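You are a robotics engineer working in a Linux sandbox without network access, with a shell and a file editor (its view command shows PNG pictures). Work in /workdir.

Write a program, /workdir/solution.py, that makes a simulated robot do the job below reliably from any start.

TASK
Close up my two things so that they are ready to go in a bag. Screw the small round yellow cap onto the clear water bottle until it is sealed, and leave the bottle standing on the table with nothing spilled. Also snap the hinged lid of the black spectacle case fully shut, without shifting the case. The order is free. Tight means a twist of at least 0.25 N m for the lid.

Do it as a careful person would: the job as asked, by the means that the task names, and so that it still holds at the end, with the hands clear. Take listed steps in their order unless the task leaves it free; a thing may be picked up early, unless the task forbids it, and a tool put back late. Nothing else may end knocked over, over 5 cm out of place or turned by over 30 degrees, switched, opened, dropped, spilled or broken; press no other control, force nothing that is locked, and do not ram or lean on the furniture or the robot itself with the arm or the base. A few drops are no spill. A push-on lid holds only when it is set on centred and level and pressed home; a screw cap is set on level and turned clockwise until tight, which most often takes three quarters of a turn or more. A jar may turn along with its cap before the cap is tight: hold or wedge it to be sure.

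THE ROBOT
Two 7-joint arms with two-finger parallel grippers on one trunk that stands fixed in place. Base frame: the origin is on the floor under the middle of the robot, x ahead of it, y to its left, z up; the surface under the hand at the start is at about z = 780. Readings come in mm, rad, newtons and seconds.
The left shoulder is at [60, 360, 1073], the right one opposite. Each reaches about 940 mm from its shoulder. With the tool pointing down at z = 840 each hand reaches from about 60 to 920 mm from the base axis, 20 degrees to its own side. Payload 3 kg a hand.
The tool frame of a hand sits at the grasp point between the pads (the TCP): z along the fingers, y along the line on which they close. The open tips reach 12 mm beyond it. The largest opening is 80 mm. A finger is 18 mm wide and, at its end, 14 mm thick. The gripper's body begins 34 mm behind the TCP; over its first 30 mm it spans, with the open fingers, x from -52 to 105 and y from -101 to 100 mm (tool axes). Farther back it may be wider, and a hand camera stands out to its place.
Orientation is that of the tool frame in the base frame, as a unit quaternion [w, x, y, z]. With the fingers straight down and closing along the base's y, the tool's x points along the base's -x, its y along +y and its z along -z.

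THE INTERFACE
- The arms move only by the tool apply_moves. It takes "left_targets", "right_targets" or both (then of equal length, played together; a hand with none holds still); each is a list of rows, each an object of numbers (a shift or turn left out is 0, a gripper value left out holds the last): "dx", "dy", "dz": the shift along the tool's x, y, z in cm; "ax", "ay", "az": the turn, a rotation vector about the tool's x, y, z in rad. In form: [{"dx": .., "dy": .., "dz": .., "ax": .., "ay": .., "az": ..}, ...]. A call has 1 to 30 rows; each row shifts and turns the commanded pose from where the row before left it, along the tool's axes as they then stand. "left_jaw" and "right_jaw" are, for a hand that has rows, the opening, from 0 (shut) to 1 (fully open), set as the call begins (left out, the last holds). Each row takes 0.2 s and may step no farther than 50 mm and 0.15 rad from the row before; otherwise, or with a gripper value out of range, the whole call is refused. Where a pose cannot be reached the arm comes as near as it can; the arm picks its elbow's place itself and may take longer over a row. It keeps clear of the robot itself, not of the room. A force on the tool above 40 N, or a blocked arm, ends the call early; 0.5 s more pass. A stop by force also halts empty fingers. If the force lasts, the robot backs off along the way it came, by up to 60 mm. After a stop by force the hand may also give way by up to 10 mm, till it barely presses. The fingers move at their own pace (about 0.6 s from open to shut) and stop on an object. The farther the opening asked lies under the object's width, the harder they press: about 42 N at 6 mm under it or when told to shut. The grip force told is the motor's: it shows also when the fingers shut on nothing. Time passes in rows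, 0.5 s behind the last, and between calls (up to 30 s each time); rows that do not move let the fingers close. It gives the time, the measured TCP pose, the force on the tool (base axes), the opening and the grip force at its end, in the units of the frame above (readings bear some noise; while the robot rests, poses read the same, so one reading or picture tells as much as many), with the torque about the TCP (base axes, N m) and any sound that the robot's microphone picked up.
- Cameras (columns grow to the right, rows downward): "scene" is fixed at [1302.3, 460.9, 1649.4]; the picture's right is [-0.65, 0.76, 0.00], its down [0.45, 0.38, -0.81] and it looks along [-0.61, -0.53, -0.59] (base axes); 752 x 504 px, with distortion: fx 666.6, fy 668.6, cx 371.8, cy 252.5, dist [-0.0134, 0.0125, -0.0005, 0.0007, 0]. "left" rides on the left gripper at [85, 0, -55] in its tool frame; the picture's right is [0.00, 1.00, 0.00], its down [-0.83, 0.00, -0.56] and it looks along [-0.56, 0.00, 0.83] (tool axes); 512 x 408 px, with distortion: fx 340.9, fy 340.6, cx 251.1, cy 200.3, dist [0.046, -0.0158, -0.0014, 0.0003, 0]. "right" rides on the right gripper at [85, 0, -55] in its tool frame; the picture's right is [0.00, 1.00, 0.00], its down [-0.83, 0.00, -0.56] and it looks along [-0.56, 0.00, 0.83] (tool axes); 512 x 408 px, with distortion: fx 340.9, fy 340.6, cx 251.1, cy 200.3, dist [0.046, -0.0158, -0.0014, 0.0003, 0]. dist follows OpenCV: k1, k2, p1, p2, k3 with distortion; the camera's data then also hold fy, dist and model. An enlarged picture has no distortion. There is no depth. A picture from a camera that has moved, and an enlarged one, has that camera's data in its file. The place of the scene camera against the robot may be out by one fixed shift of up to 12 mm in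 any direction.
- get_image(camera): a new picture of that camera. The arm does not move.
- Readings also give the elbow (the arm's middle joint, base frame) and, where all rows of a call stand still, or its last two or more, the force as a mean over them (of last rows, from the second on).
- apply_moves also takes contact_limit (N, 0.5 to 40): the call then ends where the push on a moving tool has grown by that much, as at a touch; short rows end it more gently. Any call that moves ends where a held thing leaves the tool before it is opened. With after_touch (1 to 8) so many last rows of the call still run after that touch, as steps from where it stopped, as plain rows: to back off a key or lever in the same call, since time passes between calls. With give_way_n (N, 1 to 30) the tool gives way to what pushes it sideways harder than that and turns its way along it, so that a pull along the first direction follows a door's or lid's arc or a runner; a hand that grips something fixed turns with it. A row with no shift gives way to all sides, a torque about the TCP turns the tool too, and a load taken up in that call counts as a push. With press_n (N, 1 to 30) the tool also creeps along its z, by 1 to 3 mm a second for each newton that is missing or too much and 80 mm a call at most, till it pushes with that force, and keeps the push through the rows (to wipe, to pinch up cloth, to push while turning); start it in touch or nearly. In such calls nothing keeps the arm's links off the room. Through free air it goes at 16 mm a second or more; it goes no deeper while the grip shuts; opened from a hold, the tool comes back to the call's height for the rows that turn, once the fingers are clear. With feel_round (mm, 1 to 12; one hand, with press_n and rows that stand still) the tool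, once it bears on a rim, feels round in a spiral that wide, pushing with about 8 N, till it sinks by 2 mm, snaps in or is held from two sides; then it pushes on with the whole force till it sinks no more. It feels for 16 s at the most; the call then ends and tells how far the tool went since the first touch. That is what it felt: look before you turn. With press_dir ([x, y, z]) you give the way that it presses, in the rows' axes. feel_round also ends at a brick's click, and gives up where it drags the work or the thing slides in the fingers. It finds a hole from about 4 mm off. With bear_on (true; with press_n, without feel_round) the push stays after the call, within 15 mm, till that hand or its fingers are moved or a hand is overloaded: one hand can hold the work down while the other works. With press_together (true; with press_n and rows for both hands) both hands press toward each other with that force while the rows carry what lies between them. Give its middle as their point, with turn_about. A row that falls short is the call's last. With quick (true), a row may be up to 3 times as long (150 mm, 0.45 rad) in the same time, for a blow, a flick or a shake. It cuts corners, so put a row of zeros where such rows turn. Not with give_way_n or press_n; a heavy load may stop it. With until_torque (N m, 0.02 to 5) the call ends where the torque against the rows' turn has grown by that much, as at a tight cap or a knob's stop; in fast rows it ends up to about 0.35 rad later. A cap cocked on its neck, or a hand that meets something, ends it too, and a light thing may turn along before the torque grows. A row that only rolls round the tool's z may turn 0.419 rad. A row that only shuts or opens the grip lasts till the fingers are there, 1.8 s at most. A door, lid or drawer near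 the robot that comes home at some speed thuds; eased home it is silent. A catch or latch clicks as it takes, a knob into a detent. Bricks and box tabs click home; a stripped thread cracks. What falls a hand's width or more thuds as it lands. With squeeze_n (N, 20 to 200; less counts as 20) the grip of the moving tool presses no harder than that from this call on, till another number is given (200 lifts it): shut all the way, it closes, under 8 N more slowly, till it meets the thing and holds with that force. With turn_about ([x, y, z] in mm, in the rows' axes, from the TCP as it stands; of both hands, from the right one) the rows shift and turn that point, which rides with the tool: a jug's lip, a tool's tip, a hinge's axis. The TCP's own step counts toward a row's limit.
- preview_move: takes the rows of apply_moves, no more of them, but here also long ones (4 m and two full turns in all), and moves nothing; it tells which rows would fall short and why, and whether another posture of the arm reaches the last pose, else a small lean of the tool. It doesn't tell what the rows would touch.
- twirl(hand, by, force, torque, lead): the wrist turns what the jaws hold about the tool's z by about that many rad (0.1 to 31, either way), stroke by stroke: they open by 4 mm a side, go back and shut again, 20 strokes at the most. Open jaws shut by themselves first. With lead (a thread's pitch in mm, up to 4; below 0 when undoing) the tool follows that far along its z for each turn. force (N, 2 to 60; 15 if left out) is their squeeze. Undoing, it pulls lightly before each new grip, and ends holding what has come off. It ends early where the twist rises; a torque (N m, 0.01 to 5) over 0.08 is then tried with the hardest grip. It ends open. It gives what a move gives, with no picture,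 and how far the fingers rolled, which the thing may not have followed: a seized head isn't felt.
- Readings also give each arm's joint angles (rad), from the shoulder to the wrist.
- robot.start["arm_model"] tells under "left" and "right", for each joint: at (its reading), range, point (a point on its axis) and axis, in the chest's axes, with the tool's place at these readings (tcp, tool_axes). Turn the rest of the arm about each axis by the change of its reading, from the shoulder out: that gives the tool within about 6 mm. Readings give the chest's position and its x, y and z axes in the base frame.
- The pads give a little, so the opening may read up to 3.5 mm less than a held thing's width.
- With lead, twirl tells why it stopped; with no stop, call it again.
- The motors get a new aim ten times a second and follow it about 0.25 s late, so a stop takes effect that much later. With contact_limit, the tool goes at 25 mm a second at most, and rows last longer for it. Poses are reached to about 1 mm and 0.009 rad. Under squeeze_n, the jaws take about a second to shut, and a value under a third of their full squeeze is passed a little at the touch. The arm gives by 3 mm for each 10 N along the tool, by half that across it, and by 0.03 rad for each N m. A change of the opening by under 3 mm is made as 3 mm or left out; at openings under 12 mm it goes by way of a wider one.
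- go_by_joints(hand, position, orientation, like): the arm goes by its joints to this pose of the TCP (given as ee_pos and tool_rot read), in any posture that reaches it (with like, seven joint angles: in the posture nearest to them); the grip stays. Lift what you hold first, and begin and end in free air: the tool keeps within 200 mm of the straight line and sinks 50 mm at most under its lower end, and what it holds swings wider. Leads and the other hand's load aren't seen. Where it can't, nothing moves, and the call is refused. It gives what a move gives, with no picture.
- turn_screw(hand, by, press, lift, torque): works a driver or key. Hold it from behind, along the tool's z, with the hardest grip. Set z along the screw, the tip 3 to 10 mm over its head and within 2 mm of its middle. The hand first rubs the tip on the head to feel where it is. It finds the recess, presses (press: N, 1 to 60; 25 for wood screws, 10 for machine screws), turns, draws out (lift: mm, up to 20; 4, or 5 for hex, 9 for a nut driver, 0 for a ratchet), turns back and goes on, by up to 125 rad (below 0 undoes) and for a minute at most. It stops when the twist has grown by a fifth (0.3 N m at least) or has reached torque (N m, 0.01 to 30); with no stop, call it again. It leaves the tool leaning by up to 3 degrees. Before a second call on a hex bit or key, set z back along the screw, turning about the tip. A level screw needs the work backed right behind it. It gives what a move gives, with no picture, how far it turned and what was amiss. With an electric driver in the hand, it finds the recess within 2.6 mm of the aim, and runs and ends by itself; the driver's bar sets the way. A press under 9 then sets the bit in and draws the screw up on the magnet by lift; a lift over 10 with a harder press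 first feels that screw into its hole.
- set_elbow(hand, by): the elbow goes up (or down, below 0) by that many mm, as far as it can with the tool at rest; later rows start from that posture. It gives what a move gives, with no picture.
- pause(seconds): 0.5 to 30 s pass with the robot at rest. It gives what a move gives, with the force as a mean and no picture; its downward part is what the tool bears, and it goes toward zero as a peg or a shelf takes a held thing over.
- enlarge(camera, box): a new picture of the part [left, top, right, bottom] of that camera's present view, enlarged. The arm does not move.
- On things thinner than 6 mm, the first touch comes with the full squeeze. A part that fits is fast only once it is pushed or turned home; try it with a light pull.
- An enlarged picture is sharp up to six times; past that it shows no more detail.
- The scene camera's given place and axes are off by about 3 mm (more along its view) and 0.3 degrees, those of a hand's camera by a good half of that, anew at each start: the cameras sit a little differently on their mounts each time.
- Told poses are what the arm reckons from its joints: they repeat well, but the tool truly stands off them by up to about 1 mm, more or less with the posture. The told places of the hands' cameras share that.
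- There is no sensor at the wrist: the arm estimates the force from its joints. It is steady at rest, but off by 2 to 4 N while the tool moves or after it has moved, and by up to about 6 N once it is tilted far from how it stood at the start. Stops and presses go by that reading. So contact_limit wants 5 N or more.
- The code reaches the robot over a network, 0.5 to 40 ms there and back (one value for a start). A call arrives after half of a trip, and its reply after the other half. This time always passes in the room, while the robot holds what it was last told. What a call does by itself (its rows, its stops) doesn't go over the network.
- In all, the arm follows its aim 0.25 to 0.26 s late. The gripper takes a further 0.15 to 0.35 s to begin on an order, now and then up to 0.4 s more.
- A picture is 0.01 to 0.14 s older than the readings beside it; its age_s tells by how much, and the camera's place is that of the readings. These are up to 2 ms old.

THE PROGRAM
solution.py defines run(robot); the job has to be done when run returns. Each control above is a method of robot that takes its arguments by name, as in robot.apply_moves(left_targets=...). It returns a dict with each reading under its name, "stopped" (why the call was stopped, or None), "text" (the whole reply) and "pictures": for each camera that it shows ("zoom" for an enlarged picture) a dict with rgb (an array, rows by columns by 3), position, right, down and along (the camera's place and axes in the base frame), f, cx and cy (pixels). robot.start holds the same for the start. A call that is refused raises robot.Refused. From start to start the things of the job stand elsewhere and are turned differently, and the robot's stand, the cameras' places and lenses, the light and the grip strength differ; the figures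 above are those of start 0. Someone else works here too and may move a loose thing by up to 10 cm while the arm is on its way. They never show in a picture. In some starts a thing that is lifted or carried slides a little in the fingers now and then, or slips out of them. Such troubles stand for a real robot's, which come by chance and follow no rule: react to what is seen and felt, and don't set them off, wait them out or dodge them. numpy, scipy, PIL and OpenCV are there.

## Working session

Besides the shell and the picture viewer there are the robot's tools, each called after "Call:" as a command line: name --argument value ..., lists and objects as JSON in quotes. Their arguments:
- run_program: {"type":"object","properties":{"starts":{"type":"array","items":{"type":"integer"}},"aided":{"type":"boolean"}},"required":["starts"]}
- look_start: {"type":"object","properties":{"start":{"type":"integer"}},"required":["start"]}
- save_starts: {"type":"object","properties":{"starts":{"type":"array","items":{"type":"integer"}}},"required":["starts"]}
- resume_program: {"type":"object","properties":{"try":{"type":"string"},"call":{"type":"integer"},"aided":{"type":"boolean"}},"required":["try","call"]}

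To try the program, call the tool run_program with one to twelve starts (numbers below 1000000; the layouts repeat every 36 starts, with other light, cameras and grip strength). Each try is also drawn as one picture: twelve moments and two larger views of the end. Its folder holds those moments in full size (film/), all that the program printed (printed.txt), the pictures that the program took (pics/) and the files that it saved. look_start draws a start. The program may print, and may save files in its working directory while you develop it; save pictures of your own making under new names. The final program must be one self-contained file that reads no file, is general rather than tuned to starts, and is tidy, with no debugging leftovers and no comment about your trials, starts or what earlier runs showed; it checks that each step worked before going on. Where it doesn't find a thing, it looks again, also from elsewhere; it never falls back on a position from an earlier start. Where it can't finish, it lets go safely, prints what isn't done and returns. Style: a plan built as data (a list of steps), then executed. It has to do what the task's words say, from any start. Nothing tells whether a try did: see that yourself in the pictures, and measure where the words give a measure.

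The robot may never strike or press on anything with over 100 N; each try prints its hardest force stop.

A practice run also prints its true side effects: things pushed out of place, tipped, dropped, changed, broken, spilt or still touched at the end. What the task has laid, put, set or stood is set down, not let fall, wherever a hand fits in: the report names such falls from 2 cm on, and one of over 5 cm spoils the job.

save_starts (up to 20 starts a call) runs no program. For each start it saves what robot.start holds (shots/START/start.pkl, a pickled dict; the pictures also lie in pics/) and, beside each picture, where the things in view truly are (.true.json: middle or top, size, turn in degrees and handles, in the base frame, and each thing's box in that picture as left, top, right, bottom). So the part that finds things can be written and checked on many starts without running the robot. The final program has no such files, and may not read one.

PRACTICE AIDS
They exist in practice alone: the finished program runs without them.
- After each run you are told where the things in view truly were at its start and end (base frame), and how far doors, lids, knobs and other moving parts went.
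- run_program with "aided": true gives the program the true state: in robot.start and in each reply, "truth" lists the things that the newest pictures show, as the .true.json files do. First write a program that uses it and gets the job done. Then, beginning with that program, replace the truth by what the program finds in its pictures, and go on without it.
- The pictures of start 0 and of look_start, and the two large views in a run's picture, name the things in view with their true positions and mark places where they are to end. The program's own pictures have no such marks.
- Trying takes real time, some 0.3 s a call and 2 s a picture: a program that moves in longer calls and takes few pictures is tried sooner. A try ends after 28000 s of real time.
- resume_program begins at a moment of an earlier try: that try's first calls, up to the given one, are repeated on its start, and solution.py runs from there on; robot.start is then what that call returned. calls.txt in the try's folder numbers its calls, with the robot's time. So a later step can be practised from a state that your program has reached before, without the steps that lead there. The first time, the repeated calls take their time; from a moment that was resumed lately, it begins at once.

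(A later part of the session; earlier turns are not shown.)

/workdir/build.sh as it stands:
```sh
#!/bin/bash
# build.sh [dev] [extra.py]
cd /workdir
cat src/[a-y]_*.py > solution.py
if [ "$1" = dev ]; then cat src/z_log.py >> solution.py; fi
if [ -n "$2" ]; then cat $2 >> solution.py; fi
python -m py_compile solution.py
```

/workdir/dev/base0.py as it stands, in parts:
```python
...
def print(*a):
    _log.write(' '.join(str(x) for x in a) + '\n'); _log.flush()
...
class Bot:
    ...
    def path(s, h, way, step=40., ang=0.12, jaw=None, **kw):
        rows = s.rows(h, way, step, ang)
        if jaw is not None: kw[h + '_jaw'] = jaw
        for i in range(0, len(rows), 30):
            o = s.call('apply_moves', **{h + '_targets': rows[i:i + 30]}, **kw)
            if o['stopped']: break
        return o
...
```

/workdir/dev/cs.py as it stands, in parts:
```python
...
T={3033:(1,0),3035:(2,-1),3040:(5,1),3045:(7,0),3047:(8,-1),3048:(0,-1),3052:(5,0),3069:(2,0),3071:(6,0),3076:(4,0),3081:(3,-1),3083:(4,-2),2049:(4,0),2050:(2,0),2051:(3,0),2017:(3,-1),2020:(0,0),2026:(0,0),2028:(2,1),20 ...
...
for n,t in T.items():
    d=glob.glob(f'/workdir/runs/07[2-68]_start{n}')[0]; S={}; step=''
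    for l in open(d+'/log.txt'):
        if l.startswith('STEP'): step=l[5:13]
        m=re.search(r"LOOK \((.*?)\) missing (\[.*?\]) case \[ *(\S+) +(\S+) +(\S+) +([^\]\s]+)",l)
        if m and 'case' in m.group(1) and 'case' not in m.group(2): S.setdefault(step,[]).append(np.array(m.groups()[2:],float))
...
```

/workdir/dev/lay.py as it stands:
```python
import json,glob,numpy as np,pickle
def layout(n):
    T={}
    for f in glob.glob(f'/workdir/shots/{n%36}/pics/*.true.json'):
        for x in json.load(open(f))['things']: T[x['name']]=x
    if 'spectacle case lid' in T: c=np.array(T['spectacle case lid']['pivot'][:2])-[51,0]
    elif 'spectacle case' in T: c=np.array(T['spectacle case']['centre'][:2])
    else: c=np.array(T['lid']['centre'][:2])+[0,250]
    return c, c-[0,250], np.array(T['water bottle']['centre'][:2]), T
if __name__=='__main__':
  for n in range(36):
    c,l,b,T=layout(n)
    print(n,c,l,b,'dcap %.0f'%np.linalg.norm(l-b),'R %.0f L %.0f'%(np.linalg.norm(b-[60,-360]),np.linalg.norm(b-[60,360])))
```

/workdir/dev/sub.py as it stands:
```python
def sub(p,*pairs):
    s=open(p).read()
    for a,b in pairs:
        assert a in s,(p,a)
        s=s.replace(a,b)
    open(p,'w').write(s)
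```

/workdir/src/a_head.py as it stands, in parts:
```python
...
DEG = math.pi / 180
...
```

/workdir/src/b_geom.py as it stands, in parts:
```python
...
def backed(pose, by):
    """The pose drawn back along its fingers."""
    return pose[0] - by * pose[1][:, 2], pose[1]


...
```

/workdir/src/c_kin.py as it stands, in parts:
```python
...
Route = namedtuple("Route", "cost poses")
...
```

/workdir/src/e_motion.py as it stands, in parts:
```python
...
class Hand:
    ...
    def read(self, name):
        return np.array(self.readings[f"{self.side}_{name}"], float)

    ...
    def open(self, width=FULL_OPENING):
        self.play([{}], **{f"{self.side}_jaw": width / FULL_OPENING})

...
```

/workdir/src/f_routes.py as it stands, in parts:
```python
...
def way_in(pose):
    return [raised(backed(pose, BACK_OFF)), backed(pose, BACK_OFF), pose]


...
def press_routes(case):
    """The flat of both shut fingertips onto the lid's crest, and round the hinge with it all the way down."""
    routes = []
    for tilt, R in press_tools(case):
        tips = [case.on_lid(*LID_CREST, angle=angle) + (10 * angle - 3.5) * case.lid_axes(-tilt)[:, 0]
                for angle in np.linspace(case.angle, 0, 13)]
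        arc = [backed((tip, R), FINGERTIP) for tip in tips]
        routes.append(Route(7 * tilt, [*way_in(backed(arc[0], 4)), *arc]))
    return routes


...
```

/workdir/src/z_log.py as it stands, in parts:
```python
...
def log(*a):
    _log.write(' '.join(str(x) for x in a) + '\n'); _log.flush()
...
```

```bash
cd /workdir && grep -n "LID_LOW" src/*.py | head -3; python - <<'EOF'
import sys; sys.path.insert(0,'dev')
from sub import sub
sub('src/f_routes.py',
('''    """The flat of both shut fingertips onto the lid's crest, and round the hinge with it all the way down."""
''','''    """The flat of both shut fingertips onto the lid's crest, and round the hinge with it all the way down.

    The arc begins ahead of the lid: a push straight down on a steep lid would slide the case.
    """
'''),
("for angle in np.linspace(case.angle, 0, 13)]","for angle in np.linspace(case.angle + 8 * DEG, 0, 15)]"),
("routes.append(Route(7 * tilt, [*way_in(backed(arc[0], 4)), *arc]))","routes.append(Route(7 * tilt, [*way_in(arc[0]), *arc[1:]]))"))
EOF
cat /tmp/x5.py; grep -n "def way_in" -A8 src/f_routes.py; ./build.sh dev /tmp/x5.py
```

```text
src/f_routes.py:14:LID_LOW = 66 * DEG                          # from here on the lid can be pressed down from above
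src/g_job.py:224:        low = self.case._replace(angle=min(self.case.angle, LID_LOW))
src/g_job.py:226:            work = [press_routes(low)] + ([swing_routes(self.case, self.case)] if self.case.angle > LID_LOW else [])
PLAN[:] = PLAN[:4]
17:def way_in(pose):
18-    return [raised(backed(pose, BACK_OFF)), backed(pose, BACK_OFF), pose]
19-
20-
21-def way_out(pose):
22-    return way_in(pose)[1::-1]
23-
24-
25-def tip_depth(R):
```

Call:
run_program --starts '[3045,3047,3052,3071]'

```text
start 3045: the program ran to its end; ended at 58 s after 39 calls; force stops 0; side effects: none; picture: runs/081_start3045/film.png
truly, at the start (base frame, mm): water bottle middle [705.0, -121.0, 886.0], turned -77.0 degrees; spectacle case lid middle [815.0, 245.0, 848.0], turned to 100.0 degrees (shut 0.0, open 100.0); spectacle case middle [740.0, 245.0, 790.0], turned -90.0 degrees
truly, at the end (base frame, mm): water bottle middle [705.0, -121.0, 886.0], turned -77.0 degrees; spectacle case lid middle [739.0, 245.0, 817.0], turned to -0.0 degrees (shut 0.0, open 100.0)
truly, parts that move: spectacle case lid turns from 0 (shut) to 100 (open) degrees: 100 at the start, -0 to 100 on the way, -0 at the end; poetry book cover turns from 0 (shut) to 180 (open) degrees: -0 at the start, -0 to -0 on the way, -0 at the end; left table drawer slides from 0 (shut) to 330 (open) mm: 0 at the start, 0 to 0 on the way, 0 at the end; middle table drawer slides from 0 (shut) to 330 (open) mm: 0 at the start, 0 to 0 on the way, 0 at the end
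Not done: the bottle is not sealed.

start 3047: the program ran to its end; ended at 54 s after 39 calls; force stops 0; side effects: none; picture: runs/081_start3047/film.png
truly, at the start (base frame, mm): water bottle middle [631.0, -152.0, 886.0], turned -8.0 degrees; spectacle case lid middle [815.0, 19.0, 848.0], turned to 100.0 degrees (shut 0.0, open 100.0); spectacle case middle [740.0, 19.0, 790.0], turned -90.0 degrees
truly, at the end (base frame, mm): water bottle middle [631.0, -152.0, 886.0], turned -8.0 degrees; spectacle case lid middle [743.0, 19.0, 817.0], turned to -0.0 degrees (shut 0.0, open 100.0)
truly, parts that move: spectacle case lid turns from 0 (shut) to 100 (open) degrees: 100 at the start, -0 to 100 on the way, -0 at the end; poetry book cover turns from 0 (shut) to 180 (open) degrees: -0 at the start, -0 to -0 on the way, -0 at the end; middle table drawer slides from 0 (shut) to 330 (open) mm: 0 at the start, 0 to 0 on the way, 0 at the end; left table drawer slides from 0 (shut) to 330 (open) mm: 0 at the start, 0 to 0 on the way, 0 at the end; kitchen scale tare button slides from 0 (shut) to 2 (open) mm: -0 at the start, -0 to -0 on the way, -0 at the end
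Not done: the bottle is not sealed.

start 3052: the program ran to its end; ended at 48 s after 38 calls; force stops 0; side effects: none; picture: runs/081_start3052/film.png
truly, at the start (base frame, mm): water bottle middle [702.0, -6.0, 886.0], turned -136.0 degrees; spectacle case lid middle [853.0, 150.0, 848.0], turned to 100.0 degrees (shut 0.0, open 100.0)
truly, at the end (base frame, mm): water bottle middle [702.0, -6.0, 886.0], turned -136.0 degrees; spectacle case lid middle [765.0, 151.0, 817.0], turned to -0.0 degrees (shut 0.0, open 100.0)
truly, parts that move: spectacle case lid turns from 0 (shut) to 100 (open) degrees: 100 at the start, -0 to 100 on the way, -0 at the end; poetry book cover turns from 0 (shut) to 180 (open) degrees: -0 at the start, -0 to -0 on the way, -0 at the end; left table drawer slides from 0 (shut) to 330 (open) mm: 0 at the start, 0 to 0 on the way, 0 at the end; middle table drawer slides from 0 (shut) to 330 (open) mm: 0 at the start, 0 to 0 on the way, 0 at the end
Not done: the bottle is not sealed.

start 3071: the program ran to its end; ended at 50 s after 39 calls; force stops 0; side effects: none; picture: runs/081_start3071/film.png
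truly, at the start (base frame, mm): water bottle middle [708.0, 29.0, 886.0], turned 140.0 degrees; spectacle case lid middle [780.0, 200.0, 848.0], turned to 100.0 degrees (shut 0.0, open 100.0); spectacle case middle [705.0, 200.0, 790.0], turned -90.0 degrees
truly, at the end (base frame, mm): water bottle middle [708.0, 29.0, 886.0], turned 140.0 degrees; spectacle case lid middle [705.0, 199.0, 817.0], turned to -0.0 degrees (shut 0.0, open 100.0)
truly, parts that move: spectacle case lid turns from 0 (shut) to 100 (open) degrees: 100 at the start, -0 to 100 on the way, -0 at the end; poetry book cover turns from 0 (shut) to 180 (open) degrees: -0 at the start, -0 to -0 on the way, -0 at the end; left table drawer slides from 0 (shut) to 330 (open) mm: 0 at the start, 0 to 0 on the way, 0 at the end; middle table drawer slides from 0 (shut) to 330 (open) mm: 0 at the start, 0 to 0 on the way, 0 at the end
Not done: the bottle is not sealed.
```

```bash
cd /workdir && sed -n '/STEP bring the lid/,$p' runs/081_start3052/log.txt | grep -v truth | sed -E 's/ q \[.*\] Tz/ Tz/' | cut -c1-170; cat runs/081_start3052/calls.txt | sed -n 20,38p | tr '\n' ';'
```

```text
STEP bring the lid forward
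     8.0 l apply_moves {'left_targets': 1, 'left_jaw': 0.8} tcp [ 449.8  275.2 1300.1] w 64.0 g 0.0 F [1.4 0.9 0.6] Tz -0.05 0.14
    11.3 l go_by_joints {} tcp [ 836.5  151.4 1068.2] w 64.0 g 0.1 F [2.4 0.7 1.3] Tz -0.13 0.1
  LOOK ('case', 'bottle') missing [] case [779.5 151.7  -0.  100.1] bottle [701.3  -7.3] cap [ 777.5 -101.   786.5    0.     0. ] cpu 0.2
    13.3 l apply_moves {'left_targets': 6} tcp [839.  152.1 927.7] w 64.0 g 0.0 F [1.6 2.4 0.9] Tz -0.08 0.05
  LOOK ('case',) missing [] case [778.7 150.   -0.1 101.5] bottle [701.3  -7.3] cap [ 777.5 -101.   786.5    0.     0. ] cpu 0.1
    14.8 l apply_moves {'left_targets': 4} tcp [853.2 151.8 874.5] w 64.0 g 0.0 F [1.4 1.7 0. ] Tz -0.1 0.02
    16.3 l apply_moves {'left_targets': 1, 'left_jaw': 0.0, 'squeeze_n': 30} tcp [853.8 152.  875.3] w 6.2 g 26.7 F [ 3.  -0.4  1.7] Tz 0.06 0.04
    19.4 l apply_moves {'left_targets': 12} tcp [800.8 152.3 874.8] w 6.2 g 27.0 F [2.9 1.7 0.2] Tz -0.19 -0.01
    20.7 l apply_moves {'left_targets': 1, 'left_jaw': 0.65} tcp [801.1 152.1 874.8] w 52.1 g 0.0 F [3.  2.1 0.2] Tz -0.22 -0.01
    23.2 l apply_moves {'left_targets': 10} tcp [ 761.6  151.8 1067. ] w 52.1 g 0.2 F [ 2.4  0.9 -1.6] Tz -0.13 0.0
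    25.7 l go_by_joints {} tcp [ 449.5  274.5 1299.5] w 52.1 g 0.1 F [ 2.4  0.4 -0.7] Tz -0.22 0.08
  LOOK ('case',) missing [] case [776.2 153.3  -1.8  53.3] bottle [701.3  -7.3] cap [ 777.5 -101.   786.5    0.     0. ] cpu 1.3
  cpu 2.6
STEP snap the lid shut
    28.6 l apply_moves {'left_targets': 1, 'left_jaw': 0.0} tcp [ 450.3  274.7 1299.9] w 0.0 g 20.5 F [2.3 0.4 0.5] Tz -0.21 0.08
    31.4 l go_by_joints {} tcp [ 800.   152.5 1067.7] w 0.0 g 19.8 F [2.6 0.9 2.9] Tz -0.09 -0.05
  LOOK ('case', 'bottle') missing [] case [781.  151.   -0.4  54.3] bottle [702.9  -4.3] cap [ 777.5 -101.   786.5    0.     0. ] cpu 0.2
    33.4 l apply_moves {'left_targets': 5} tcp [806.5 150.9 960.4] w 0.0 g 20.1 F [ 0.6 -0.4  0.4] Tz 0.03 -0.06
  LOOK ('case',) missing [] case [780.4 151.6  -0.5  54.9] bottle [702.9  -4.3] cap [ 777.5 -101.   786.5    0.     0. ] cpu 0.1
    34.8 l apply_moves {'left_targets': 4} tcp [814.5 150.6 905.8] w 0.0 g 19.7 F [2.1 0.3 2.1] Tz 0.01 -0.05
    40.9 l apply_moves {'left_targets': 28} tcp [735.4 151.6 836.4] w 0.0 g 20.4 F [3.  2.8 5.4] Tz 0.02 -0.05 heard: click
    42.2 l apply_moves {'left_targets': 4, 'press_n': 8, 'press_dir': [3.3586713291224894e-17, -0.13917310096006544, 0.9902680687415703]} tcp [735.6 151.6 836. ] w 0.0 g 
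    44.4 l apply_moves {'left_targets': 8} tcp [ 726.9  150.9 1064. ] w 0.0 g 20.0 F [2.3 0.5 0. ] Tz 0.0 0.02
    45.9 l apply_moves {'left_targets': 1, 'left_jaw': 1.0} tcp [ 726.8  150.8 1063.9] w 80.0 g 0.1 F [2.9 0.8 0.1] Tz 0.01 0.02
    48.2 l go_by_joints {} tcp [ 449.5  274.9 1300.7] w 80.0 g 0.0 F [ 4.1  2.  -0.5] Tz -0.2 0.03
  LOOK ('case',) missing [] case [762.  149.9  -0.5   0. ] bottle [702.9  -4.3] cap [ 777.5 -101.   786.5    0.     0. ] cpu 0.1
  cpu 0.6
PRINT Not done: the bottle is not sealed.
20 25.7 s go_by_joints;21 25.7 s get_image;22 25.7 s get_image;23 28.6 s apply_moves;24 31.4 s go_by_joints;25 31.4 s get_image;26 31.5 s get_image;27 31.6 s enlarge;28 33.4 s apply_moves;29 33.4 s get_image;30 33.4 s get_image;31 34.8 s apply_moves;32 40.9 s apply_moves;33 42.2 s apply_moves;34 44.4 s apply_moves;35 45.9 s apply_moves;36 48.2 s go_by_joints;37 48.2 s get_image;38 48.2 s get_image;
```

```bash
cd /workdir && cat > /tmp/tl.py <<'EOF'
import re,glob,sys,numpy as np
src=open('/workdir/dev/cs.py').read()
exec(src[:src.index('rows=[]')])
out=[]
for n,t in T.items():
    d=glob.glob(f'/workdir/runs/07[2-68]_start{n}')[0]; step=''; tilt=None; ang=None
    for l in open(d+'/log.txt'):
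        if l.startswith('STEP'): step=l[5:13]
        m=re.search(r"LOOK \((.*?)\) missing (\[.*?\]) case \[ *(\S+) +(\S+) +(\S+) +([^\]\s]+)",l)
        if m and step=='snap the' and ang is None: ang=float(m.group(6)); x=float(m.group(3))
        m=re.search(r"'press_dir': \[(.*?)\]",l)
        if m and step=='snap the' and tilt is None: tilt=np.degrees(np.arccos(min(1,float(m.group(1).split(',')[2]))))
    out.append((round(tilt),ang,n,n%36,t[0],round(x)))
for o in sorted(out): print(o,end=' ')
EOF
python /tmp/tl.py
```

```text
(0, 50.3, 3045, 21, 7, 738) (0, 52.3, 2040, 24, 5, 691) (0, 52.3, 3071, 11, 6, 706) (0, 53.2, 2049, 33, 4, 691) (0, 53.4, 3033, 9, 1, 687) (0, 53.5, 2018, 2, 3, 690) (0, 53.5, 3048, 24, 0, 694) (0, 53.7, 3081, 21, 3, 742) (0, 53.8, 2016, 0, 4, 690) (0, 53.9, 2036, 20, 2, 690) (0, 53.9, 2041, 25, 1, 690) (0, 53.9, 3035, 11, 2, 705) (0, 54.0, 2024, 8, 2, 738) (0, 54.0, 3040, 16, 5, 693) (0, 54.1, 2027, 11, 3, 704) (0, 54.1, 2037, 21, 2, 737) (0, 54.1, 2051, 35, 3, 739) (0, 54.2, 2032, 16, 4, 691) (0, 54.2, 2046, 30, 3, 600) (0, 54.4, 2025, 9, 2, 692) (0, 54.4, 2034, 18, 4, 742) (0, 54.5, 2021, 5, 3, 690) (0, 54.5, 2035, 19, 3, 690) (0, 54.5, 2048, 32, 3, 689) (0, 54.7, 3076, 16, 4, 692) (0, 54.8, 2031, 15, 2, 691) (0, 54.9, 2022, 6, 1, 727) (0, 54.9, 2030, 14, 0, 687) (0, 55.0, 2042, 26, 0, 649) (0, 55.1, 2038, 22, 1, 690) (0, 55.2, 2045, 29, 1, 540) (0, 55.3, 2047, 31, 3, 741) (0, 55.3, 3069, 9, 2, 689) (0, 55.4, 2019, 3, 2, 555) (0, 55.4, 2043, 27, 0, 704) (0, 55.5, 2050, 34, 2, 740) (0, 56.2, 2026, 10, 0, 740) (8, 51.5, 3047, 23, 8, 738) (8, 54.0, 3052, 28, 5, 781) (8, 54.6, 2020, 4, 0, 744) (8, 54.7, 2044, 28, 1, 782) (8, 54.8, 2039, 23, 0, 740) (8, 54.9, 2033, 17, 3, 790) (8, 55.0, 3083, 23, 4, 737) (8, 55.1, 2028, 12, 2, 738) (8, 55.4, 2017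, 1, 3, 790) (8, 55.6, 2029, 13, 3, 786) (8, 56.6, 2023, 7, 0, 790) 
```

```bash
cd /workdir && python - <<'EOF'
import sys; sys.path.insert(0,'dev')
from sub import sub
sub('src/f_routes.py',
("np.linspace(case.angle + 8 * DEG, 0, 15)]","np.linspace(case.angle + 4 * DEG, 0, 14)]"),
("(10 * angle - 3.5)","(6 * angle - 3.5)"),
("The arc begins ahead of the lid","The arc begins a little ahead of the lid"))
EOF
./build.sh dev /tmp/x5.py
```

```text
(no output)
```

Call:
run_program --starts '[3052,3045,3047,3071,2040,2033]' --aided true

```text
start 3052: the program ran to its end; ended at 49 s after 38 calls; force stops 0; side effects: none; picture: runs/082_start3052/film.png
truly, at the start (base frame, mm): water bottle middle [702.0, -6.0, 886.0], turned -136.0 degrees; spectacle case lid middle [853.0, 150.0, 848.0], turned to 100.0 degrees (shut 0.0, open 100.0)
truly, at the end (base frame, mm): water bottle middle [702.0, -6.0, 886.0], turned -136.0 degrees; spectacle case lid middle [778.0, 150.0, 817.0], turned to -0.0 degrees (shut 0.0, open 100.0)
truly, parts that move: spectacle case lid turns from 0 (shut) to 100 (open) degrees: 100 at the start, -0 to 100 on the way, -0 at the end; poetry book cover turns from 0 (shut) to 180 (open) degrees: -0 at the start, -0 to -0 on the way, -0 at the end; left table drawer slides from 0 (shut) to 330 (open) mm: 0 at the start, 0 to 0 on the way, 0 at the end; middle table drawer slides from 0 (shut) to 330 (open) mm: 0 at the start, 0 to 0 on the way, 0 at the end
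Not done: the bottle is not sealed.

start 3045: the program ran to its end; ended at 59 s after 39 calls; force stops 0; side effects: none; picture: runs/082_start3045/film.png
truly, at the start (base frame, mm): water bottle middle [705.0, -121.0, 886.0], turned -77.0 degrees; spectacle case lid middle [815.0, 245.0, 848.0], turned to 100.0 degrees (shut 0.0, open 100.0); spectacle case middle [740.0, 245.0, 790.0], turned -90.0 degrees
truly, at the end (base frame, mm): water bottle middle [705.0, -121.0, 886.0], turned -77.0 degrees; spectacle case lid middle [741.0, 244.0, 817.0], turned to -0.0 degrees (shut 0.0, open 100.0)
truly, parts that move: spectacle case lid turns from 0 (shut) to 100 (open) degrees: 100 at the start, -0 to 100 on the way, -0 at the end; poetry book cover turns from 0 (shut) to 180 (open) degrees: -0 at the start, -0 to -0 on the way, -0 at the end; left table drawer slides from 0 (shut) to 330 (open) mm: 0 at the start, 0 to 0 on the way, 0 at the end; middle table drawer slides from 0 (shut) to 330 (open) mm: 0 at the start, 0 to 0 on the way, 0 at the end
Not done: the bottle is not sealed.

start 3047: the program ran to its end; ended at 54 s after 39 calls; force stops 0; side effects: none; picture: runs/082_start3047/film.png
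truly, at the start (base frame, mm): water bottle middle [631.0, -152.0, 886.0], turned -8.0 degrees; spectacle case lid middle [815.0, 19.0, 848.0], turned to 100.0 degrees (shut 0.0, open 100.0); spectacle case middle [740.0, 19.0, 790.0], turned -90.0 degrees
truly, at the end (base frame, mm): water bottle middle [631.0, -152.0, 886.0], turned -8.0 degrees; spectacle case lid middle [744.0, 18.0, 817.0], turned to -0.0 degrees (shut 0.0, open 100.0)
truly, parts that move: spectacle case lid turns from 0 (shut) to 100 (open) degrees: 100 at the start, -0 to 100 on the way, -0 at the end; poetry book cover turns from 0 (shut) to 180 (open) degrees: -0 at the start, -0 to -0 on the way, -0 at the end; middle table drawer slides from 0 (shut) to 330 (open) mm: 0 at the start, 0 to 0 on the way, 0 at the end; left table drawer slides from 0 (shut) to 330 (open) mm: 0 at the start, 0 to 0 on the way, 0 at the end; kitchen scale tare button slides from 0 (shut) to 2 (open) mm: -0 at the start, -0 to -0 on the way, -0 at the end
Not done: the bottle is not sealed.

start 3071: the program ran to its end; ended at 51 s after 39 calls; force stops 0; side effects: none; picture: runs/082_start3071/film.png
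truly, at the start (base frame, mm): water bottle middle [708.0, 29.0, 886.0], turned 140.0 degrees; spectacle case lid middle [780.0, 200.0, 848.0], turned to 100.0 degrees (shut 0.0, open 100.0); spectacle case middle [705.0, 200.0, 790.0], turned -90.0 degrees
truly, at the end (base frame, mm): water bottle middle [708.0, 29.0, 886.0], turned 140.0 degrees; spectacle case lid middle [707.0, 199.0, 817.0], turned to -0.0 degrees (shut 0.0, open 100.0)
truly, parts that move: spectacle case lid turns from 0 (shut) to 100 (open) degrees: 100 at the start, -0 to 100 on the way, -0 at the end; poetry book cover turns from 0 (shut) to 180 (open) degrees: -0 at the start, -0 to -0 on the way, -0 at the end; left table drawer slides from 0 (shut) to 330 (open) mm: 0 at the start, 0 to 0 on the way, 0 at the end; middle table drawer slides from 0 (shut) to 330 (open) mm: 0 at the start, 0 to 0 on the way, 0 at the end
Not done: the bottle is not sealed.

start 2040: the program ran to its end; ended at 57 s after 39 calls; force stops 0; side effects: none; picture: runs/082_start2040/film.png
truly, at the start (base frame, mm): water bottle middle [749.0, 25.0, 886.0], turned -171.0 degrees; spectacle case lid middle [765.0, 352.0, 848.0], turned to 100.0 degrees (shut 0.0, open 100.0)
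truly, at the end (base frame, mm): water bottle middle [749.0, 25.0, 886.0], turned -171.0 degrees; spectacle case lid middle [694.0, 350.0, 817.0], turned to -0.0 degrees (shut 0.0, open 100.0)
truly, parts that move: spectacle case lid turns from 0 (shut) to 100 (open) degrees: 100 at the start, -0 to 100 on the way, -0 at the end; poetry book cover turns from 0 (shut) to 180 (open) degrees: -0 at the start, -0 to -0 on the way, -0 at the end; left table drawer slides from 0 (shut) to 330 (open) mm: 0 at the start, 0 to 0 on the way, 0 at the end
Not done: the bottle is not sealed.

start 2033: the program ran to its end; ended at 84 s after 85 calls; force stops 0; side effects: none; picture: runs/082_start2033/film.png
truly, at the start (base frame, mm): water bottle middle [943.0, 171.0, 886.0], turned -48.0 degrees; spectacle case lid middle [865.0, 220.0, 848.0], turned to 100.0 degrees (shut 0.0, open 100.0)
truly, at the end (base frame, mm): water bottle middle [696.0, 58.0, 886.0], turned -48.0 degrees; spectacle case lid middle [795.0, 219.0, 817.0], turned to -0.0 degrees (shut 0.0, open 100.0)
truly, parts that move: spectacle case lid turns from 0 (shut) to 100 (open) degrees: 100 at the start, -0 to 100 on the way, -0 at the end; poetry book cover turns from 0 (shut) to 180 (open) degrees: -0 at the start, -0 to -0 on the way, -0 at the end; left table drawer slides from 0 (shut) to 330 (open) mm: 0 at the start, 0 to 0 on the way, 0 at the end; spray bottle trigger turns from 0 (shut) to 20 (open) degrees: -0 at the start, -0 to -0 on the way, -0 at the end; middle table drawer slides from 0 (shut) to 330 (open) mm: 0 at the start, 0 to 0 on the way, 0 at the end; kitchen scale tare button slides from 0 (shut) to 2 (open) mm: -0 at the start, -0 to -0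 on the way, -0 at the end
Not done: the bottle is not sealed; the bottle is not back where it stood.
```

```bash
cd /workdir; ./build.sh && python - <<'EOF'
import ast,re,collections
src=open('/workdir/solution.py').read(); tree=ast.parse(src)
words=collections.Counter(re.findall(r'[A-Za-z_][A-Za-z_0-9]*',src))
names=set()
for n in ast.walk(tree):
    if isinstance(n,(ast.FunctionDef,ast.ClassDef)): names.add(n.name)
    if isinstance(n,ast.Name) and isinstance(n.ctx,ast.Store): names.add(n.id)
    if isinstance(n,ast.Attribute) and isinstance(n.ctx,ast.Store): names.add(n.attr)
    if isinstance(n,ast.arg): names.add(n.arg)
    if isinstance(n,ast.alias): names.add((n.asname or n.name).split('.')[0])
print('once only:',[n for n in names if words[n]<2])
# unused locals / args per function
for f in ast.walk(tree):
    if isinstance(f,ast.FunctionDef):
        st={n.id for n in ast.walk(f) if isinstance(n,ast.Name) and isinstance(n.ctx,ast.Store)}|{a.arg for a in f.args.args}
        ld={n.id for n in ast.walk(f) if isinstance(n,ast.Name) and isinstance(n.ctx,ast.Load)}
        u=[x for x in st-ld if x not in('_','self','cls')]
        if u: print(f.name,u)
L=src.splitlines(); print(len(L),'lines; >120:',sum(len(l)>120 for l in L),'max',max(map(len,L)))
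print([ (i+1,l.strip()[:80]) for i,l in enumerate(L) if re.search(r'trial|debug|earlier|truth|TODO|pickle|open\(["\']|print\(',l)])
EOF
cat src/d_vision.py
```

```text
once only: []
1785 lines; >120: 18 max 129
[(1779, 'print(f"Could not {step.words}: {trouble}.")'), (1783, 'print(f"Not done: {\'; \'.join(job.undone())}.")'), (1785, 'print(f"Done: the case is snapped shut, and the cap is tight at {job.twist:.2f} ')]
# ---------------------------------------------------------------- pictures

WOOD = np.array([165.0, 112.0, 72.0], np.float32)       # every picture is balanced to this desk colour
DESK_X, DESK_Y = (340.0, 1100.0), (-620.0, 620.0)       # the part of the desk that is searched


def ramp(values, zero, one):
    return np.clip((values - zero) / (one - zero), 0, 1)


def white_balance(picture):
    """Gains that bring the desk's wood in this picture to WOOD."""
    rgb = picture["rgb"].reshape(-1, 3).astype(np.float32) + 1
    r, g, b = rgb.T
    woody = (r > 1.15 * g) & (r < 2 * g) & (g > 1.15 * b) & (g < 2.3 * b) & (r > 60)
    return WOOD / np.median(rgb[woody], axis=0) if woody.mean() > 0.03 else np.ones(3, np.float32)


def desk_grid(cell, height):
    x, y = np.meshgrid(np.arange(*DESK_X, cell), np.arange(*DESK_Y, cell), indexing="ij")
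    return np.stack([x, y, np.full_like(x, height)], axis=-1)


class View:
    """A picture, its camera, and maps of what its pixels look like."""

    def __init__(self, picture, gains, shift=0.0, screens=()):
        self.position = np.array(picture["position"], float) + shift
        self.axes = np.array([picture[k] for k in ("right", "down", "along")], float)
        self.focal = np.array([picture["f"], picture.get("fy", picture["f"])], float)
        self.centre = np.array([picture["cx"], picture["cy"]], float)
        self.distortion = picture.get("dist")
        self.rgb = cv2.GaussianBlur(picture["rgb"].astype(np.float32), (0, 0), 0.6) * gains.astype(np.float32)
        self.clear = np.ones(self.rgb.shape[:2], np.float32)        # 0 where the robot is in the way
        self.clear = self.without(screens).clear
        r, g, b = np.moveaxis(self.rgb, -1, 0)
        total = r + g + b + 20
        wood_hue = (WOOD[1] - WOOD[2]) / (WOOD[0] - WOOD[2])
        warmth, light = (r - b) / (r + b + 12), total / (WOOD.sum() + 20)
        off_wood = np.linalg.norm(self.rgb / total[..., None] - WOOD / (WOOD.sum() + 20), axis=2)
        self.maps = {
            "yellow": ramp((g - b - wood_hue * (r - b) - 3 * np.maximum(0, g - r)) / total, 0.01, 0.11),
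            "black": ramp(np.abs(warmth), 0.34, 0.14) * ramp(light, 1.05, 0.75),
            "pale": np.maximum(ramp(warmth, 0.25, 0.12) * ramp(light, 0.8, 1.1), ramp((g - r) / total, 0.02, 0.08)),
            "wood": ramp(off_wood, 0.085, 0.06) * ramp(light, 0.58, 0.68),
        }

    def without(self, solids):
        """The same view with what these convex solids cover left out."""
        view = copy.copy(self)
        view.clear = self.clear.copy()
        for corners in solids:
            if self.depth(corners).min() > 15:
                cv2.fillConvexPoly(view.clear, np.round(self.hull(corners)).astype(np.int32), 0)
        return view

    def depth(self, points):
        return (points - self.position) @ self.axes[2]

    def scale(self, place):
        """Pixels to a mm at this place."""
        return self.focal[0] / max(self.depth(place), 20.0)

    def project(self, points):
        local = (points - self.position) @ self.axes.T
        xy = local[..., :2] / np.maximum(local[..., 2:], 1.0)
        if self.distortion is not None:
            k1, k2, p1, p2, k3 = self.distortion
            x, y = np.clip(xy[..., 0], -1, 1), np.clip(xy[..., 1], -1, 1)
            r2 = x * x + y * y
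            radial = r2 * (k1 + r2 * (k2 + r2 * k3))
            xy = xy + np.stack([x * radial + 2 * p1 * x * y + p2 * (r2 + 2 * x * x),
                                y * radial + 2 * p2 * x * y + p1 * (r2 + 2 * y * y)], axis=-1)
        return np.clip(xy * self.focal + self.centre, -5000, 5000)

    def on_level(self, pixel, height):
        """About where a pixel's ray meets a level plane."""
        ray = np.append((pixel - self.centre) / self.focal, 1) @ self.axes
        return self.position + ray * (height - self.position[2]) / min(ray[2], -0.05)

    def hull(self, points):
        return cv2.convexHull(self.project(points).astype(np.float32))[:, 0].astype(float)

    @staticmethod
    def sample(image, pixels):
        """The image at pixels of shape (rows, columns, 2); zero outside it."""
        return cv2.remap(image, pixels.astype(np.float32), None, cv2.INTER_LINEAR)

    def at(self, image, points):
        """One of the view's maps where these points appear."""
        return self.sample(image, self.project(points)[None])[0]

    def shows(self, points):
        """The share of these points that nothing hides and that lie in the picture."""
        return float(self.at(self.clear, points).mean())


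def finger_screens(pose, width):
    """The corners of the four convex pieces that enclose a hand's fingers."""
    sections = [(13, -1, 16), (-10, -1, 17), (-40, 6, 36)]      # z, and from where to where outside the gap
    return [np.array([pose[0] + pose[1] @ [x, side * (width / 2 + y), z]
                      for z, *span in pair for y in span for x in (-10, 10)])
            for side in (1, -1) for pair in zip(sections, sections[1:])]


def mount_error(view, pose, width):
    """How far a hand's camera sits off its told place, in the tool frame: seen from the seams of its pads."""
    seam = np.vstack([np.linspace(a, b, 6) for a, b in PAD_SEAMS]) + [0, width / 2, 0]
    sides = np.array([np.vstack([(seam + [0, across, 0]) * [1, side, 1] for side in (1, -1)]) for across in (0.6, -0.6)])
    light = np.log(cv2.GaussianBlur(view.rgb.sum(axis=2), (0, 0), 1.5) + 30)
    error = np.zeros(3)
    for step in (1.0, 0.15):
        tries = error + step * np.mgrid[-8:9, -8:9, -8:9].reshape(3, -1).T
        pale, dark = (view.sample(light, view.project(pose[0] + (points - tries[:, None]) @ pose[1].T)) for points in sides)
        error = tries[np.argmax((pale - dark).mean(axis=1) - (pale - dark).std(axis=1) / 2)]
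    return error


# ---------------------------------------------------------------- fitting outlines to pictures

def circle(radius, height, count=24):
    turn = np.linspace(0, 2 * math.pi, count, endpoint=False)
    return np.stack([radius * np.cos(turn), radius * np.sin(turn), np.full(count, height)], axis=1)


def disc(radius, cell, height):
    x, y = np.mgrid[-radius:radius + cell:cell, -radius:radius + cell:cell].reshape(2, -1)
    return np.column_stack([x, y, np.full(len(x), height)])[np.hypot(x, y) <= radius]


def drum(radius, height):
    return np.vstack([circle(radius, 0), circle(radius, height)])


def half_case():
    """Points on one half of the case as (towards the hinge, along it, over the rim), from the hinge."""
    turn = (np.arange(20) // 5 + np.arange(20) % 5 / 4) * math.pi / 2
    corner = np.sign(np.stack([np.cos(turn[2::5]), np.sin(turn[2::5])], 1)).repeat(5, axis=0)
    rim = corner * (np.array([CASE_WIDTH, CASE_LENGTH]) / 2 - CASE_CORNER)
    outward = np.stack([np.cos(turn), np.sin(turn)], 1)
    return np.vstack([np.column_stack([rim + (CASE_CORNER - inset) * outward - [HINGE_BACK, 0], np.full(20, over)])
                      for inset, over in CASE_PROFILE])


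CAP_POINTS = np.vstack([drum(CAP_RADIUS, CAP_HEIGHT - CAP_BEVEL), circle(CAP_RADIUS - CAP_BEVEL, CAP_HEIGHT)])
CAP_POINTS -= CAP_HEIGHT / 2 * UP
RING_POINTS = drum(RING_RADIUS, RING_TOP - RING_FOOT)
HALF_CASE = half_case()
GLOBE = np.vstack([circle(math.cos(a), math.sin(a), 10) for a in np.linspace(-1.3, 1.3, 5)])


def cap_solids(cap):
    return [cap.centre + CAP_POINTS @ cap.axes.T]


def case_solids(values):
    case = Case(*values[:3], abs(values[3]))
    return [case.hinge + HALF_CASE * [1, 1, -1] @ case.axes.T, case.hinge + HALF_CASE @ case.lid_axes().T]


def bottle_solids(xy):
    body = np.vstack([drum(BOTTLE_RADIUS + 3, 140), circle(RING_RADIUS + 4, MOUTH - TABLE)])
    return [body + point(xy, TABLE)]


def outline(view, solids, count=64):
    """Points round the joint outline of convex solids, with their outward normals and spacing."""
    hulls = [view.hull(points) for points in solids]
    sides = [np.roll(hull, -1, axis=0) - hull for hull in hulls]
    lengths = [np.linalg.norm(side, axis=1) + 1e-9 for side in sides]
    normals = [side[:, ::-1] * [1, -1] / length[:, None] for side, length in zip(sides, lengths)]
    parts = []
    for i, (hull, side, length) in enumerate(zip(hulls, sides, lengths)):
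        ends = np.cumsum(length)
        along = (np.arange(count) + 0.5) * ends[-1] / count
        k = np.searchsorted(ends, along)
        at = hull[k] + side[k] * (1 - (ends[k] - along) / length[k])[:, None]
        share = np.ones(count)
        for j in range(len(hulls)):
            if j != i:
                share *= ramp((at @ normals[j].T - (hulls[j] * normals[j]).sum(1)).max(axis=1), 0, 3)
        parts.append((at, normals[i][k], share * ends[-1] / count))
    return [np.concatenate(column) for column in zip(*parts)]


# What is fitted: its colour, its solids for given values, what change of each value counts as a mm,
# which side of the outline is used (1 the camera's, -1 the far one, 0 all), and the least quality.
Model = namedtuple("Model", "colour solids units side least")
Sighting = namedtuple("Sighting", "values quality seen")

CASE = Model("black", case_solids, (1, 1, 0.8 * DEG, 0.8 * DEG), 0, 0.6)
STILL_CAP = Model("yellow", lambda values: cap_solids(Cap.lying(*values)), (1, 1, 0, 0), 0, 0.87)
ROLLING_CAP = STILL_CAP._replace(units=(1, 1, 3 * DEG, 0))
RING = Model("yellow", lambda xy: [RING_POINTS + point(xy, RING_FOOT)], (1, 1), 1, 0.75)
PARTLY_HIDDEN = 0.6                         # the least quality for a thing that fingers are holding


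def edge_evidence(view, model, values, reach):
    """For each point of the outline: how the colour falls across it, and its share, in view or not."""
    solids = model.solids(values)
    at, normal, length = outline(view, solids)
    if model.side:
        top, foot = view.project(solids[0].mean(axis=0) + [UP, -UP])
        length = length * ramp(model.side * normal @ (foot - top) / (np.linalg.norm(foot - top) + 1e-9), -0.3, -0.1)
    offsets = np.array([-1, -0.5, -0.2, 0.2, 0.5, 1])[:, None, None]
    pixels = at + offsets * max(reach * view.scale(solids[0][0]), 2.0) * normal
    across = view.sample(view.maps[model.colour], pixels)
    inside, outside = across[:3], across[:2:-1]
    if model.side > 0:                                  # of several edges one over the other, the lowest counts
        inside, outside = np.maximum.accumulate(inside[::-1])[::-1], np.maximum.accumulate(outside)
    return inside - outside, length * view.sample(view.clear, pixels).min(axis=0) / (length.sum() + 1e-9)


def fit(views, model, start, reaches):
    """Moves a model until its outline lies on the edge of its colour, searching ever less widely.

    The quality is the share of the visible outline that is a true edge.
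    """
    values, steps = np.array(start, float), np.diag(model.units)[np.nonzero(model.units)]
    for reach in reaches:
        def loss(change):
            evidence = (edge_evidence(view, model, values + change @ steps, reach) for view in views)
            return change @ change / (80 * reach ** 2) - sum(falls.mean(axis=0) @ shares for falls, shares in evidence)
        spans = [np.arange(-3, 4) * reach / 2 if i < 2 and reach == reaches[0] else [0.0] for i in range(len(steps))]
        first = min(map(np.array, itertools.product(*spans)), key=loss)
        simplex = first + np.vstack([np.zeros(len(steps)), 0.5 * reach * np.eye(len(steps))])
        best = minimize(loss, simplex[0], method="Nelder-Mead",
                        options=dict(initial_simplex=simplex, xatol=0.04 * reach, fatol=1, maxfev=220))
        values = values + best.x @ steps
    evidence = [edge_evidence(view, model, values, reaches[-1]) for view in views]
    good = sum(shares @ (falls.max(axis=0) > 0.3) for falls, shares in evidence)
    seen = [shares.sum() for _, shares in evidence]
    return Sighting(values, good / max(sum(seen), 1e-6), max(seen))


# ---------------------------------------------------------------- where the things may be

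def yellow_spots(view, height, inner, count):
    """Places where a level disc or ring of the cap's size at this height looks yellow, and its rim doesn't."""
    grid = desk_grid(2.0, height)
    yellow = view.sample(view.maps["yellow"] * view.clear, view.project(grid))
    radius = 2 * np.hypot(*np.mgrid[-18:19, -18:19])
    spot, rim = (radius >= inner) & (radius <= CAP_RADIUS + 1), (radius >= 26) & (radius <= 34)
    score = cv2.filter2D(yellow, -1, spot / spot.sum() - rim / rim.sum())
    rows, columns = np.nonzero((score >= cv2.dilate(score, np.ones((13, 13)))) & (score > 0.04))
    return [grid[rows[i], columns[i], :2] for i in np.argsort(-score[rows, columns])[:count]]


def bottle_body(views, xy):
    """How far the views agree that the bottle's pale body stands there; black things may hide it."""
    body = np.vstack([circle(18, z) for z in np.linspace(20, 120, 6)]) + point(xy, TABLE)
    shares = [(view.at(view.maps["pale"] * view.clear, body).mean(),
               view.at((1 - view.maps["black"] * (1 - view.maps["pale"])) * view.clear, body).mean()) for view in views]
    return min([pale / shown for pale, shown in shares if shown > 0.3], default=0.0)


def case_guesses(view):
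    """Poses of the case whose outline best covers a black patch in the picture."""
    black = cv2.morphologyEx((view.maps["black"] * view.clear > 0.5).astype(np.uint8), cv2.MORPH_CLOSE, np.ones((3, 3)))
    count, labels, stats, centres = cv2.connectedComponentsWithStats(cv2.morphologyEx(black, cv2.MORPH_OPEN, np.ones((7, 7))))
    ranked = []
    for patch in range(1, count):
        middle = view.on_level(centres[patch], TABLE + 35)
        area = stats[patch, cv2.CC_STAT_AREA] / view.scale(middle) ** 2 / (CASE_LENGTH * CASE_WIDTH)
        if not (0.4 < area < 3 and DESK_X[0] < middle[0] < DESK_X[1] and DESK_Y[0] < middle[1] < DESK_Y[1]):
            continue
        for yaw in range(-180, 180, 20):
            for angle in (0, 50, 100):
                case = Case(middle[0], middle[1], yaw * DEG, angle * DEG)
                for _ in range(3):
                    drawn, tried = np.zeros_like(black), case
                    for points in case_solids(case):
                        cv2.fillConvexPoly(drawn, np.round(view.hull(points)).astype(np.int32), 1)
                    drawn[view.clear == 0] = 0
                    m = cv2.moments(drawn, True)
                    off = middle - view.on_level(np.array([m["m10"], m["m01"]]) / max(m["m00"], 1), TABLE + 35)
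                    case = case._replace(x=case.x + off[0], y=case.y + off[1])
                shared = np.count_nonzero(labels[drawn > 0] == patch)
                ranked.append((shared / (m["m00"] + stats[patch, cv2.CC_STAT_AREA] - shared), tried))
    return [case for overlap, case in sorted(ranked, reverse=True)[:4] if overlap > 0.55]


def yellow_middle(view, place):
    """The middle of the yellow patch about this place, on its level."""
    for _ in range(3):
        grid = place + disc(28, 2.0, 0)
        place = np.average(grid, axis=0, weights=view.at(view.maps["yellow"] * view.clear, grid) + 1e-6)
    return place[:2]


def facing(view, cap):
    """1 if the cap's top looks straight at the camera, -1 if its opening does."""
    return unit(view.position - cap.centre) @ cap.axes[:, 2]


def near_face(view, cap):
    """Points on the face that the cap turns to the camera, in the cap's axes."""
    return disc(11.5, 0.5, math.copysign(CAP_HEIGHT / 2, facing(view, cap)))


def shows_face(view, cap):
    """How squarely the view shows that face; 0 if a part of it is hidden."""
    return abs(facing(view, cap)) * (view.shows(cap.centre + 1.2 * near_face(view, cap) @ cap.axes.T) > 0.995)


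def looks_hollow(view, cap):
    """Whether that face is unevenly lit, as the cap's inside is and its top isn't."""
    face = near_face(view, cap)
    light = np.log(view.at(cv2.GaussianBlur(view.rgb[..., 1], (0, 0), 1.0), cap.centre + face @ cap.axes.T) + 10)
    return np.std(light - face @ np.linalg.lstsq(face, light, rcond=None)[0]) > 0.045


def cap_at(views, xy, last):
    """The cap as it lies near this place, or None. It may take two views to tell whether it is flat or on its side."""
    def fits(model, *lie):
        starts = [yellow_middle(view, Cap.lying(*xy, *lie).centre) for view in views]
        found = [fit([view], model, [*start, *lie], (5, 2, 1.5)) for view, start in zip(views, starts)]
        return [(view, each) for view, each in zip(views, found) if each.seen > 0.25]
    found = fits(STILL_CAP, last.yaw, last.tilt) if last and not last.on_bottle and apart(last, xy) < 20 else []
    known = bool(found) and all(each.quality > STILL_CAP.least for _, each in found)
    if not known:
        choices = [fits(STILL_CAP, 0.0, 0.0)] + [fits(ROLLING_CAP, yaw * DEG, math.pi / 2) for yaw in range(0, 180, 45)]
        found = max(choices, key=lambda found: sum(each.quality - 0.02 * each.values[3] for _, each in found))
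    caps = [(view, Cap.lying(*each.values)) for view, each in found if each.quality > STILL_CAP.least]
    if not caps:
        return None
    cap = caps[0][1]._replace(yaw=min(caps, key=lambda pair: abs(facing(*pair)))[1].yaw)
    view, faced = max(caps, key=lambda pair: shows_face(*pair))
    if shows_face(view, faced) > 0.4 * known and looks_hollow(view, faced) == (facing(view, cap) > 0):
        return cap._replace(yaw=cap.yaw + math.pi, tilt=math.pi - cap.tilt)
    return cap


def cap_on(view, bottle):
    """The cap as it sits on the bottle, level or askew, or None."""
    grid = point(bottle, MOUTH) + np.moveaxis(np.mgrid[-30:31, -30:31, 0:1], 0, -1)[:, :, 0]
    yellow = (view.sample(view.maps["yellow"] * view.clear, view.project(grid)) > 0.15).astype(np.uint8)
    patch = cv2.morphologyEx(yellow, cv2.MORPH_OPEN, cv2.getStructuringElement(cv2.MORPH_ELLIPSE, (13, 13))) > 0
    if patch[22:39, 22:39].mean() < 0.4:
        return None
    middle = grid[patch].mean(axis=0)
    level = Model("yellow", lambda z: cap_solids(Cap(*bottle, z[0], 0, 0)), (1,), -1, 0.7)
    found = fit([view], level, [CAP_SEATED], (6, 2, 1.5))
    if found.quality > level.least:
        return Cap(*bottle, found.values[0], bearing(bottle, middle), 0.0)
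    return Cap(*middle, bearing(bottle, middle), 40 * DEG)


def sag(view, place):
    """How far the lower edge of a held cap or ring hangs under that place, or None if it isn't seen."""
    turns = bearing(place, view.position) + np.linspace(-0.6, 0.6, 9)
    face = place + CAP_RADIUS * np.column_stack([np.cos(turns), np.sin(turns), 0 * turns])
    drops = np.arange(-7, 20, 0.25)
    yellow = view.sample(view.maps["yellow"], view.project(face - drops[:, None, None] * UP)).mean(axis=1)
    falls = np.convolve(yellow, np.repeat([-0.125, 0.125], 8), "valid") * (1 - np.abs(drops[7:-8]) / 40)
    return drops[7 + np.argmax(falls)] if falls.max() > 0.15 else None


def find_case(views, last):
    """The case, near where it was last seen or else anywhere."""
    fits = [fit(views, CASE, last, (9, 3))] if last else []
    if not fits or fits[0].quality < 0.85:
        fits += [fit(views, CASE, guess, (9, 3)) for view in views for guess in case_guesses(view)]
    fits = [found for found in fits if found.quality > CASE.least and found.seen > 0.6]
    if not fits:
        return None
    x, y, yaw, angle = max(fits, key=lambda found: found.quality).values
    return Case(x, y, yaw, abs(angle))


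class Eyes:
    """The two hand cameras."""

    def __init__(self, robot, hands):
        self.robot, self.hands = robot, hands
        self.gains, self.mounts = {}, {}
        for hand in hands:
            picture = robot.start["pictures"][hand.side]
            self.gains[hand] = white_balance(picture)
            self.mounts[hand] = mount_error(View(picture, self.gains[hand]), hand.pose, hand.width)

    def develop(self, hand, picture):
        screens = finger_screens(hand.pose, hand.width)
        for other in self.hands:
            if other is not hand and other.pose[0][2] > RING_FOOT:
                screens += finger_screens(other.pose, other.width)
                screens += [b.centre + b.radius * GLOBE for b in other.arm.shapes(other.posture)]
        view = View(picture, self.gains[hand], hand.pose[1] @ self.mounts[hand], screens)
        view.hand = hand
        return view

    def look(self, hand):
        return self.develop(hand, self.robot.get_image(camera=hand.side)["pictures"][hand.side])

    def closer(self, view, place):
        """An enlarged picture round the place."""
        size = np.array(view.clear.shape[::-1])
        half = size / 2 * np.clip(70 * view.scale(place) / size[1], 1 / 6, 1)
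        middle = np.clip(view.project(place), half, size - half)
        box = np.concatenate([middle - half, middle + half]).round().tolist()
        return self.develop(view.hand, self.robot.enlarge(camera=view.hand.side, box=box)["pictures"]["zoom"])

    def close_ups(self, views, model, guesses, screens=()):
        """Yields the likeliest guesses, each with its enlarged pictures; these are taken as they are asked for."""
        rough = [fit([view.without(screens)], model, guess, (5, 2)) for view, guess in guesses]
        views, tried = [view.without(screens) for view in views], []
        for xy, quality, seen in sorted(rough, key=lambda found: -found.quality * min(found.seen, 0.7)):
            if quality < 0.35 or seen < 0.25 or len(tried) == 4 or any(apart(xy, other) < 12 for other in tried):
                continue
            tried.append(xy)
            points = model.solids(xy)[0]
            ranked = sorted(views, key=lambda view: -view.scale(points[0]) * view.shows(points) ** 2)
            yield xy, (self.closer(view, points.mean(axis=0)).without(screens) for view in ranked if view.shows(points) > 0.25)

    def find_cap(self, views, screens, last):
        """The cap on the desk, or None."""
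        guesses = [(view, [*xy, 0, 0]) for view in views
                   for xy in yellow_spots(view.without(screens), TABLE + CAP_HEIGHT / 2, 0, 4)]
        caps = (cap_at(list(close), xy[:2], last) for xy, close in self.close_ups(views, STILL_CAP, guesses, screens))
        return next(filter(None, caps), None)

    def find_bottle(self, views, last, held):
        """Where the bottle stands, and the cap if that is on it. A finger or a cap that sits askew may hide the ring."""
        def by_ring(guesses, quality, seen):
            for xy, close in self.close_ups(views, RING, guesses):
                for view in close:
                    ring = fit([view], RING, xy, (5, 2, 1.5))
                    if ring.quality > quality and ring.seen > seen:
                        yield ring.values, cap_on(view, ring.values)

        def sightings():
            if last is not None:
                yield from by_ring([(view, last) for view in views], PARTLY_HIDDEN if held else RING.least, 0.25)
            if not held:
                yield from by_ring([(view, xy) for view in views for height, inner in ((RING_TOP - 2, 13), (MOUTH - 5, 0))
                                    for xy in yellow_spots(view, height, inner, 12) if bottle_body(views, xy) > 0.55], 0.85, 0.8)
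            if held or (last is not None and bottle_body(views, last) > 0.55):
                yield from ((last, cap) for cap in (cap_on(view, last) for view in views) if cap)
        return next(sightings(), (None, None))
```

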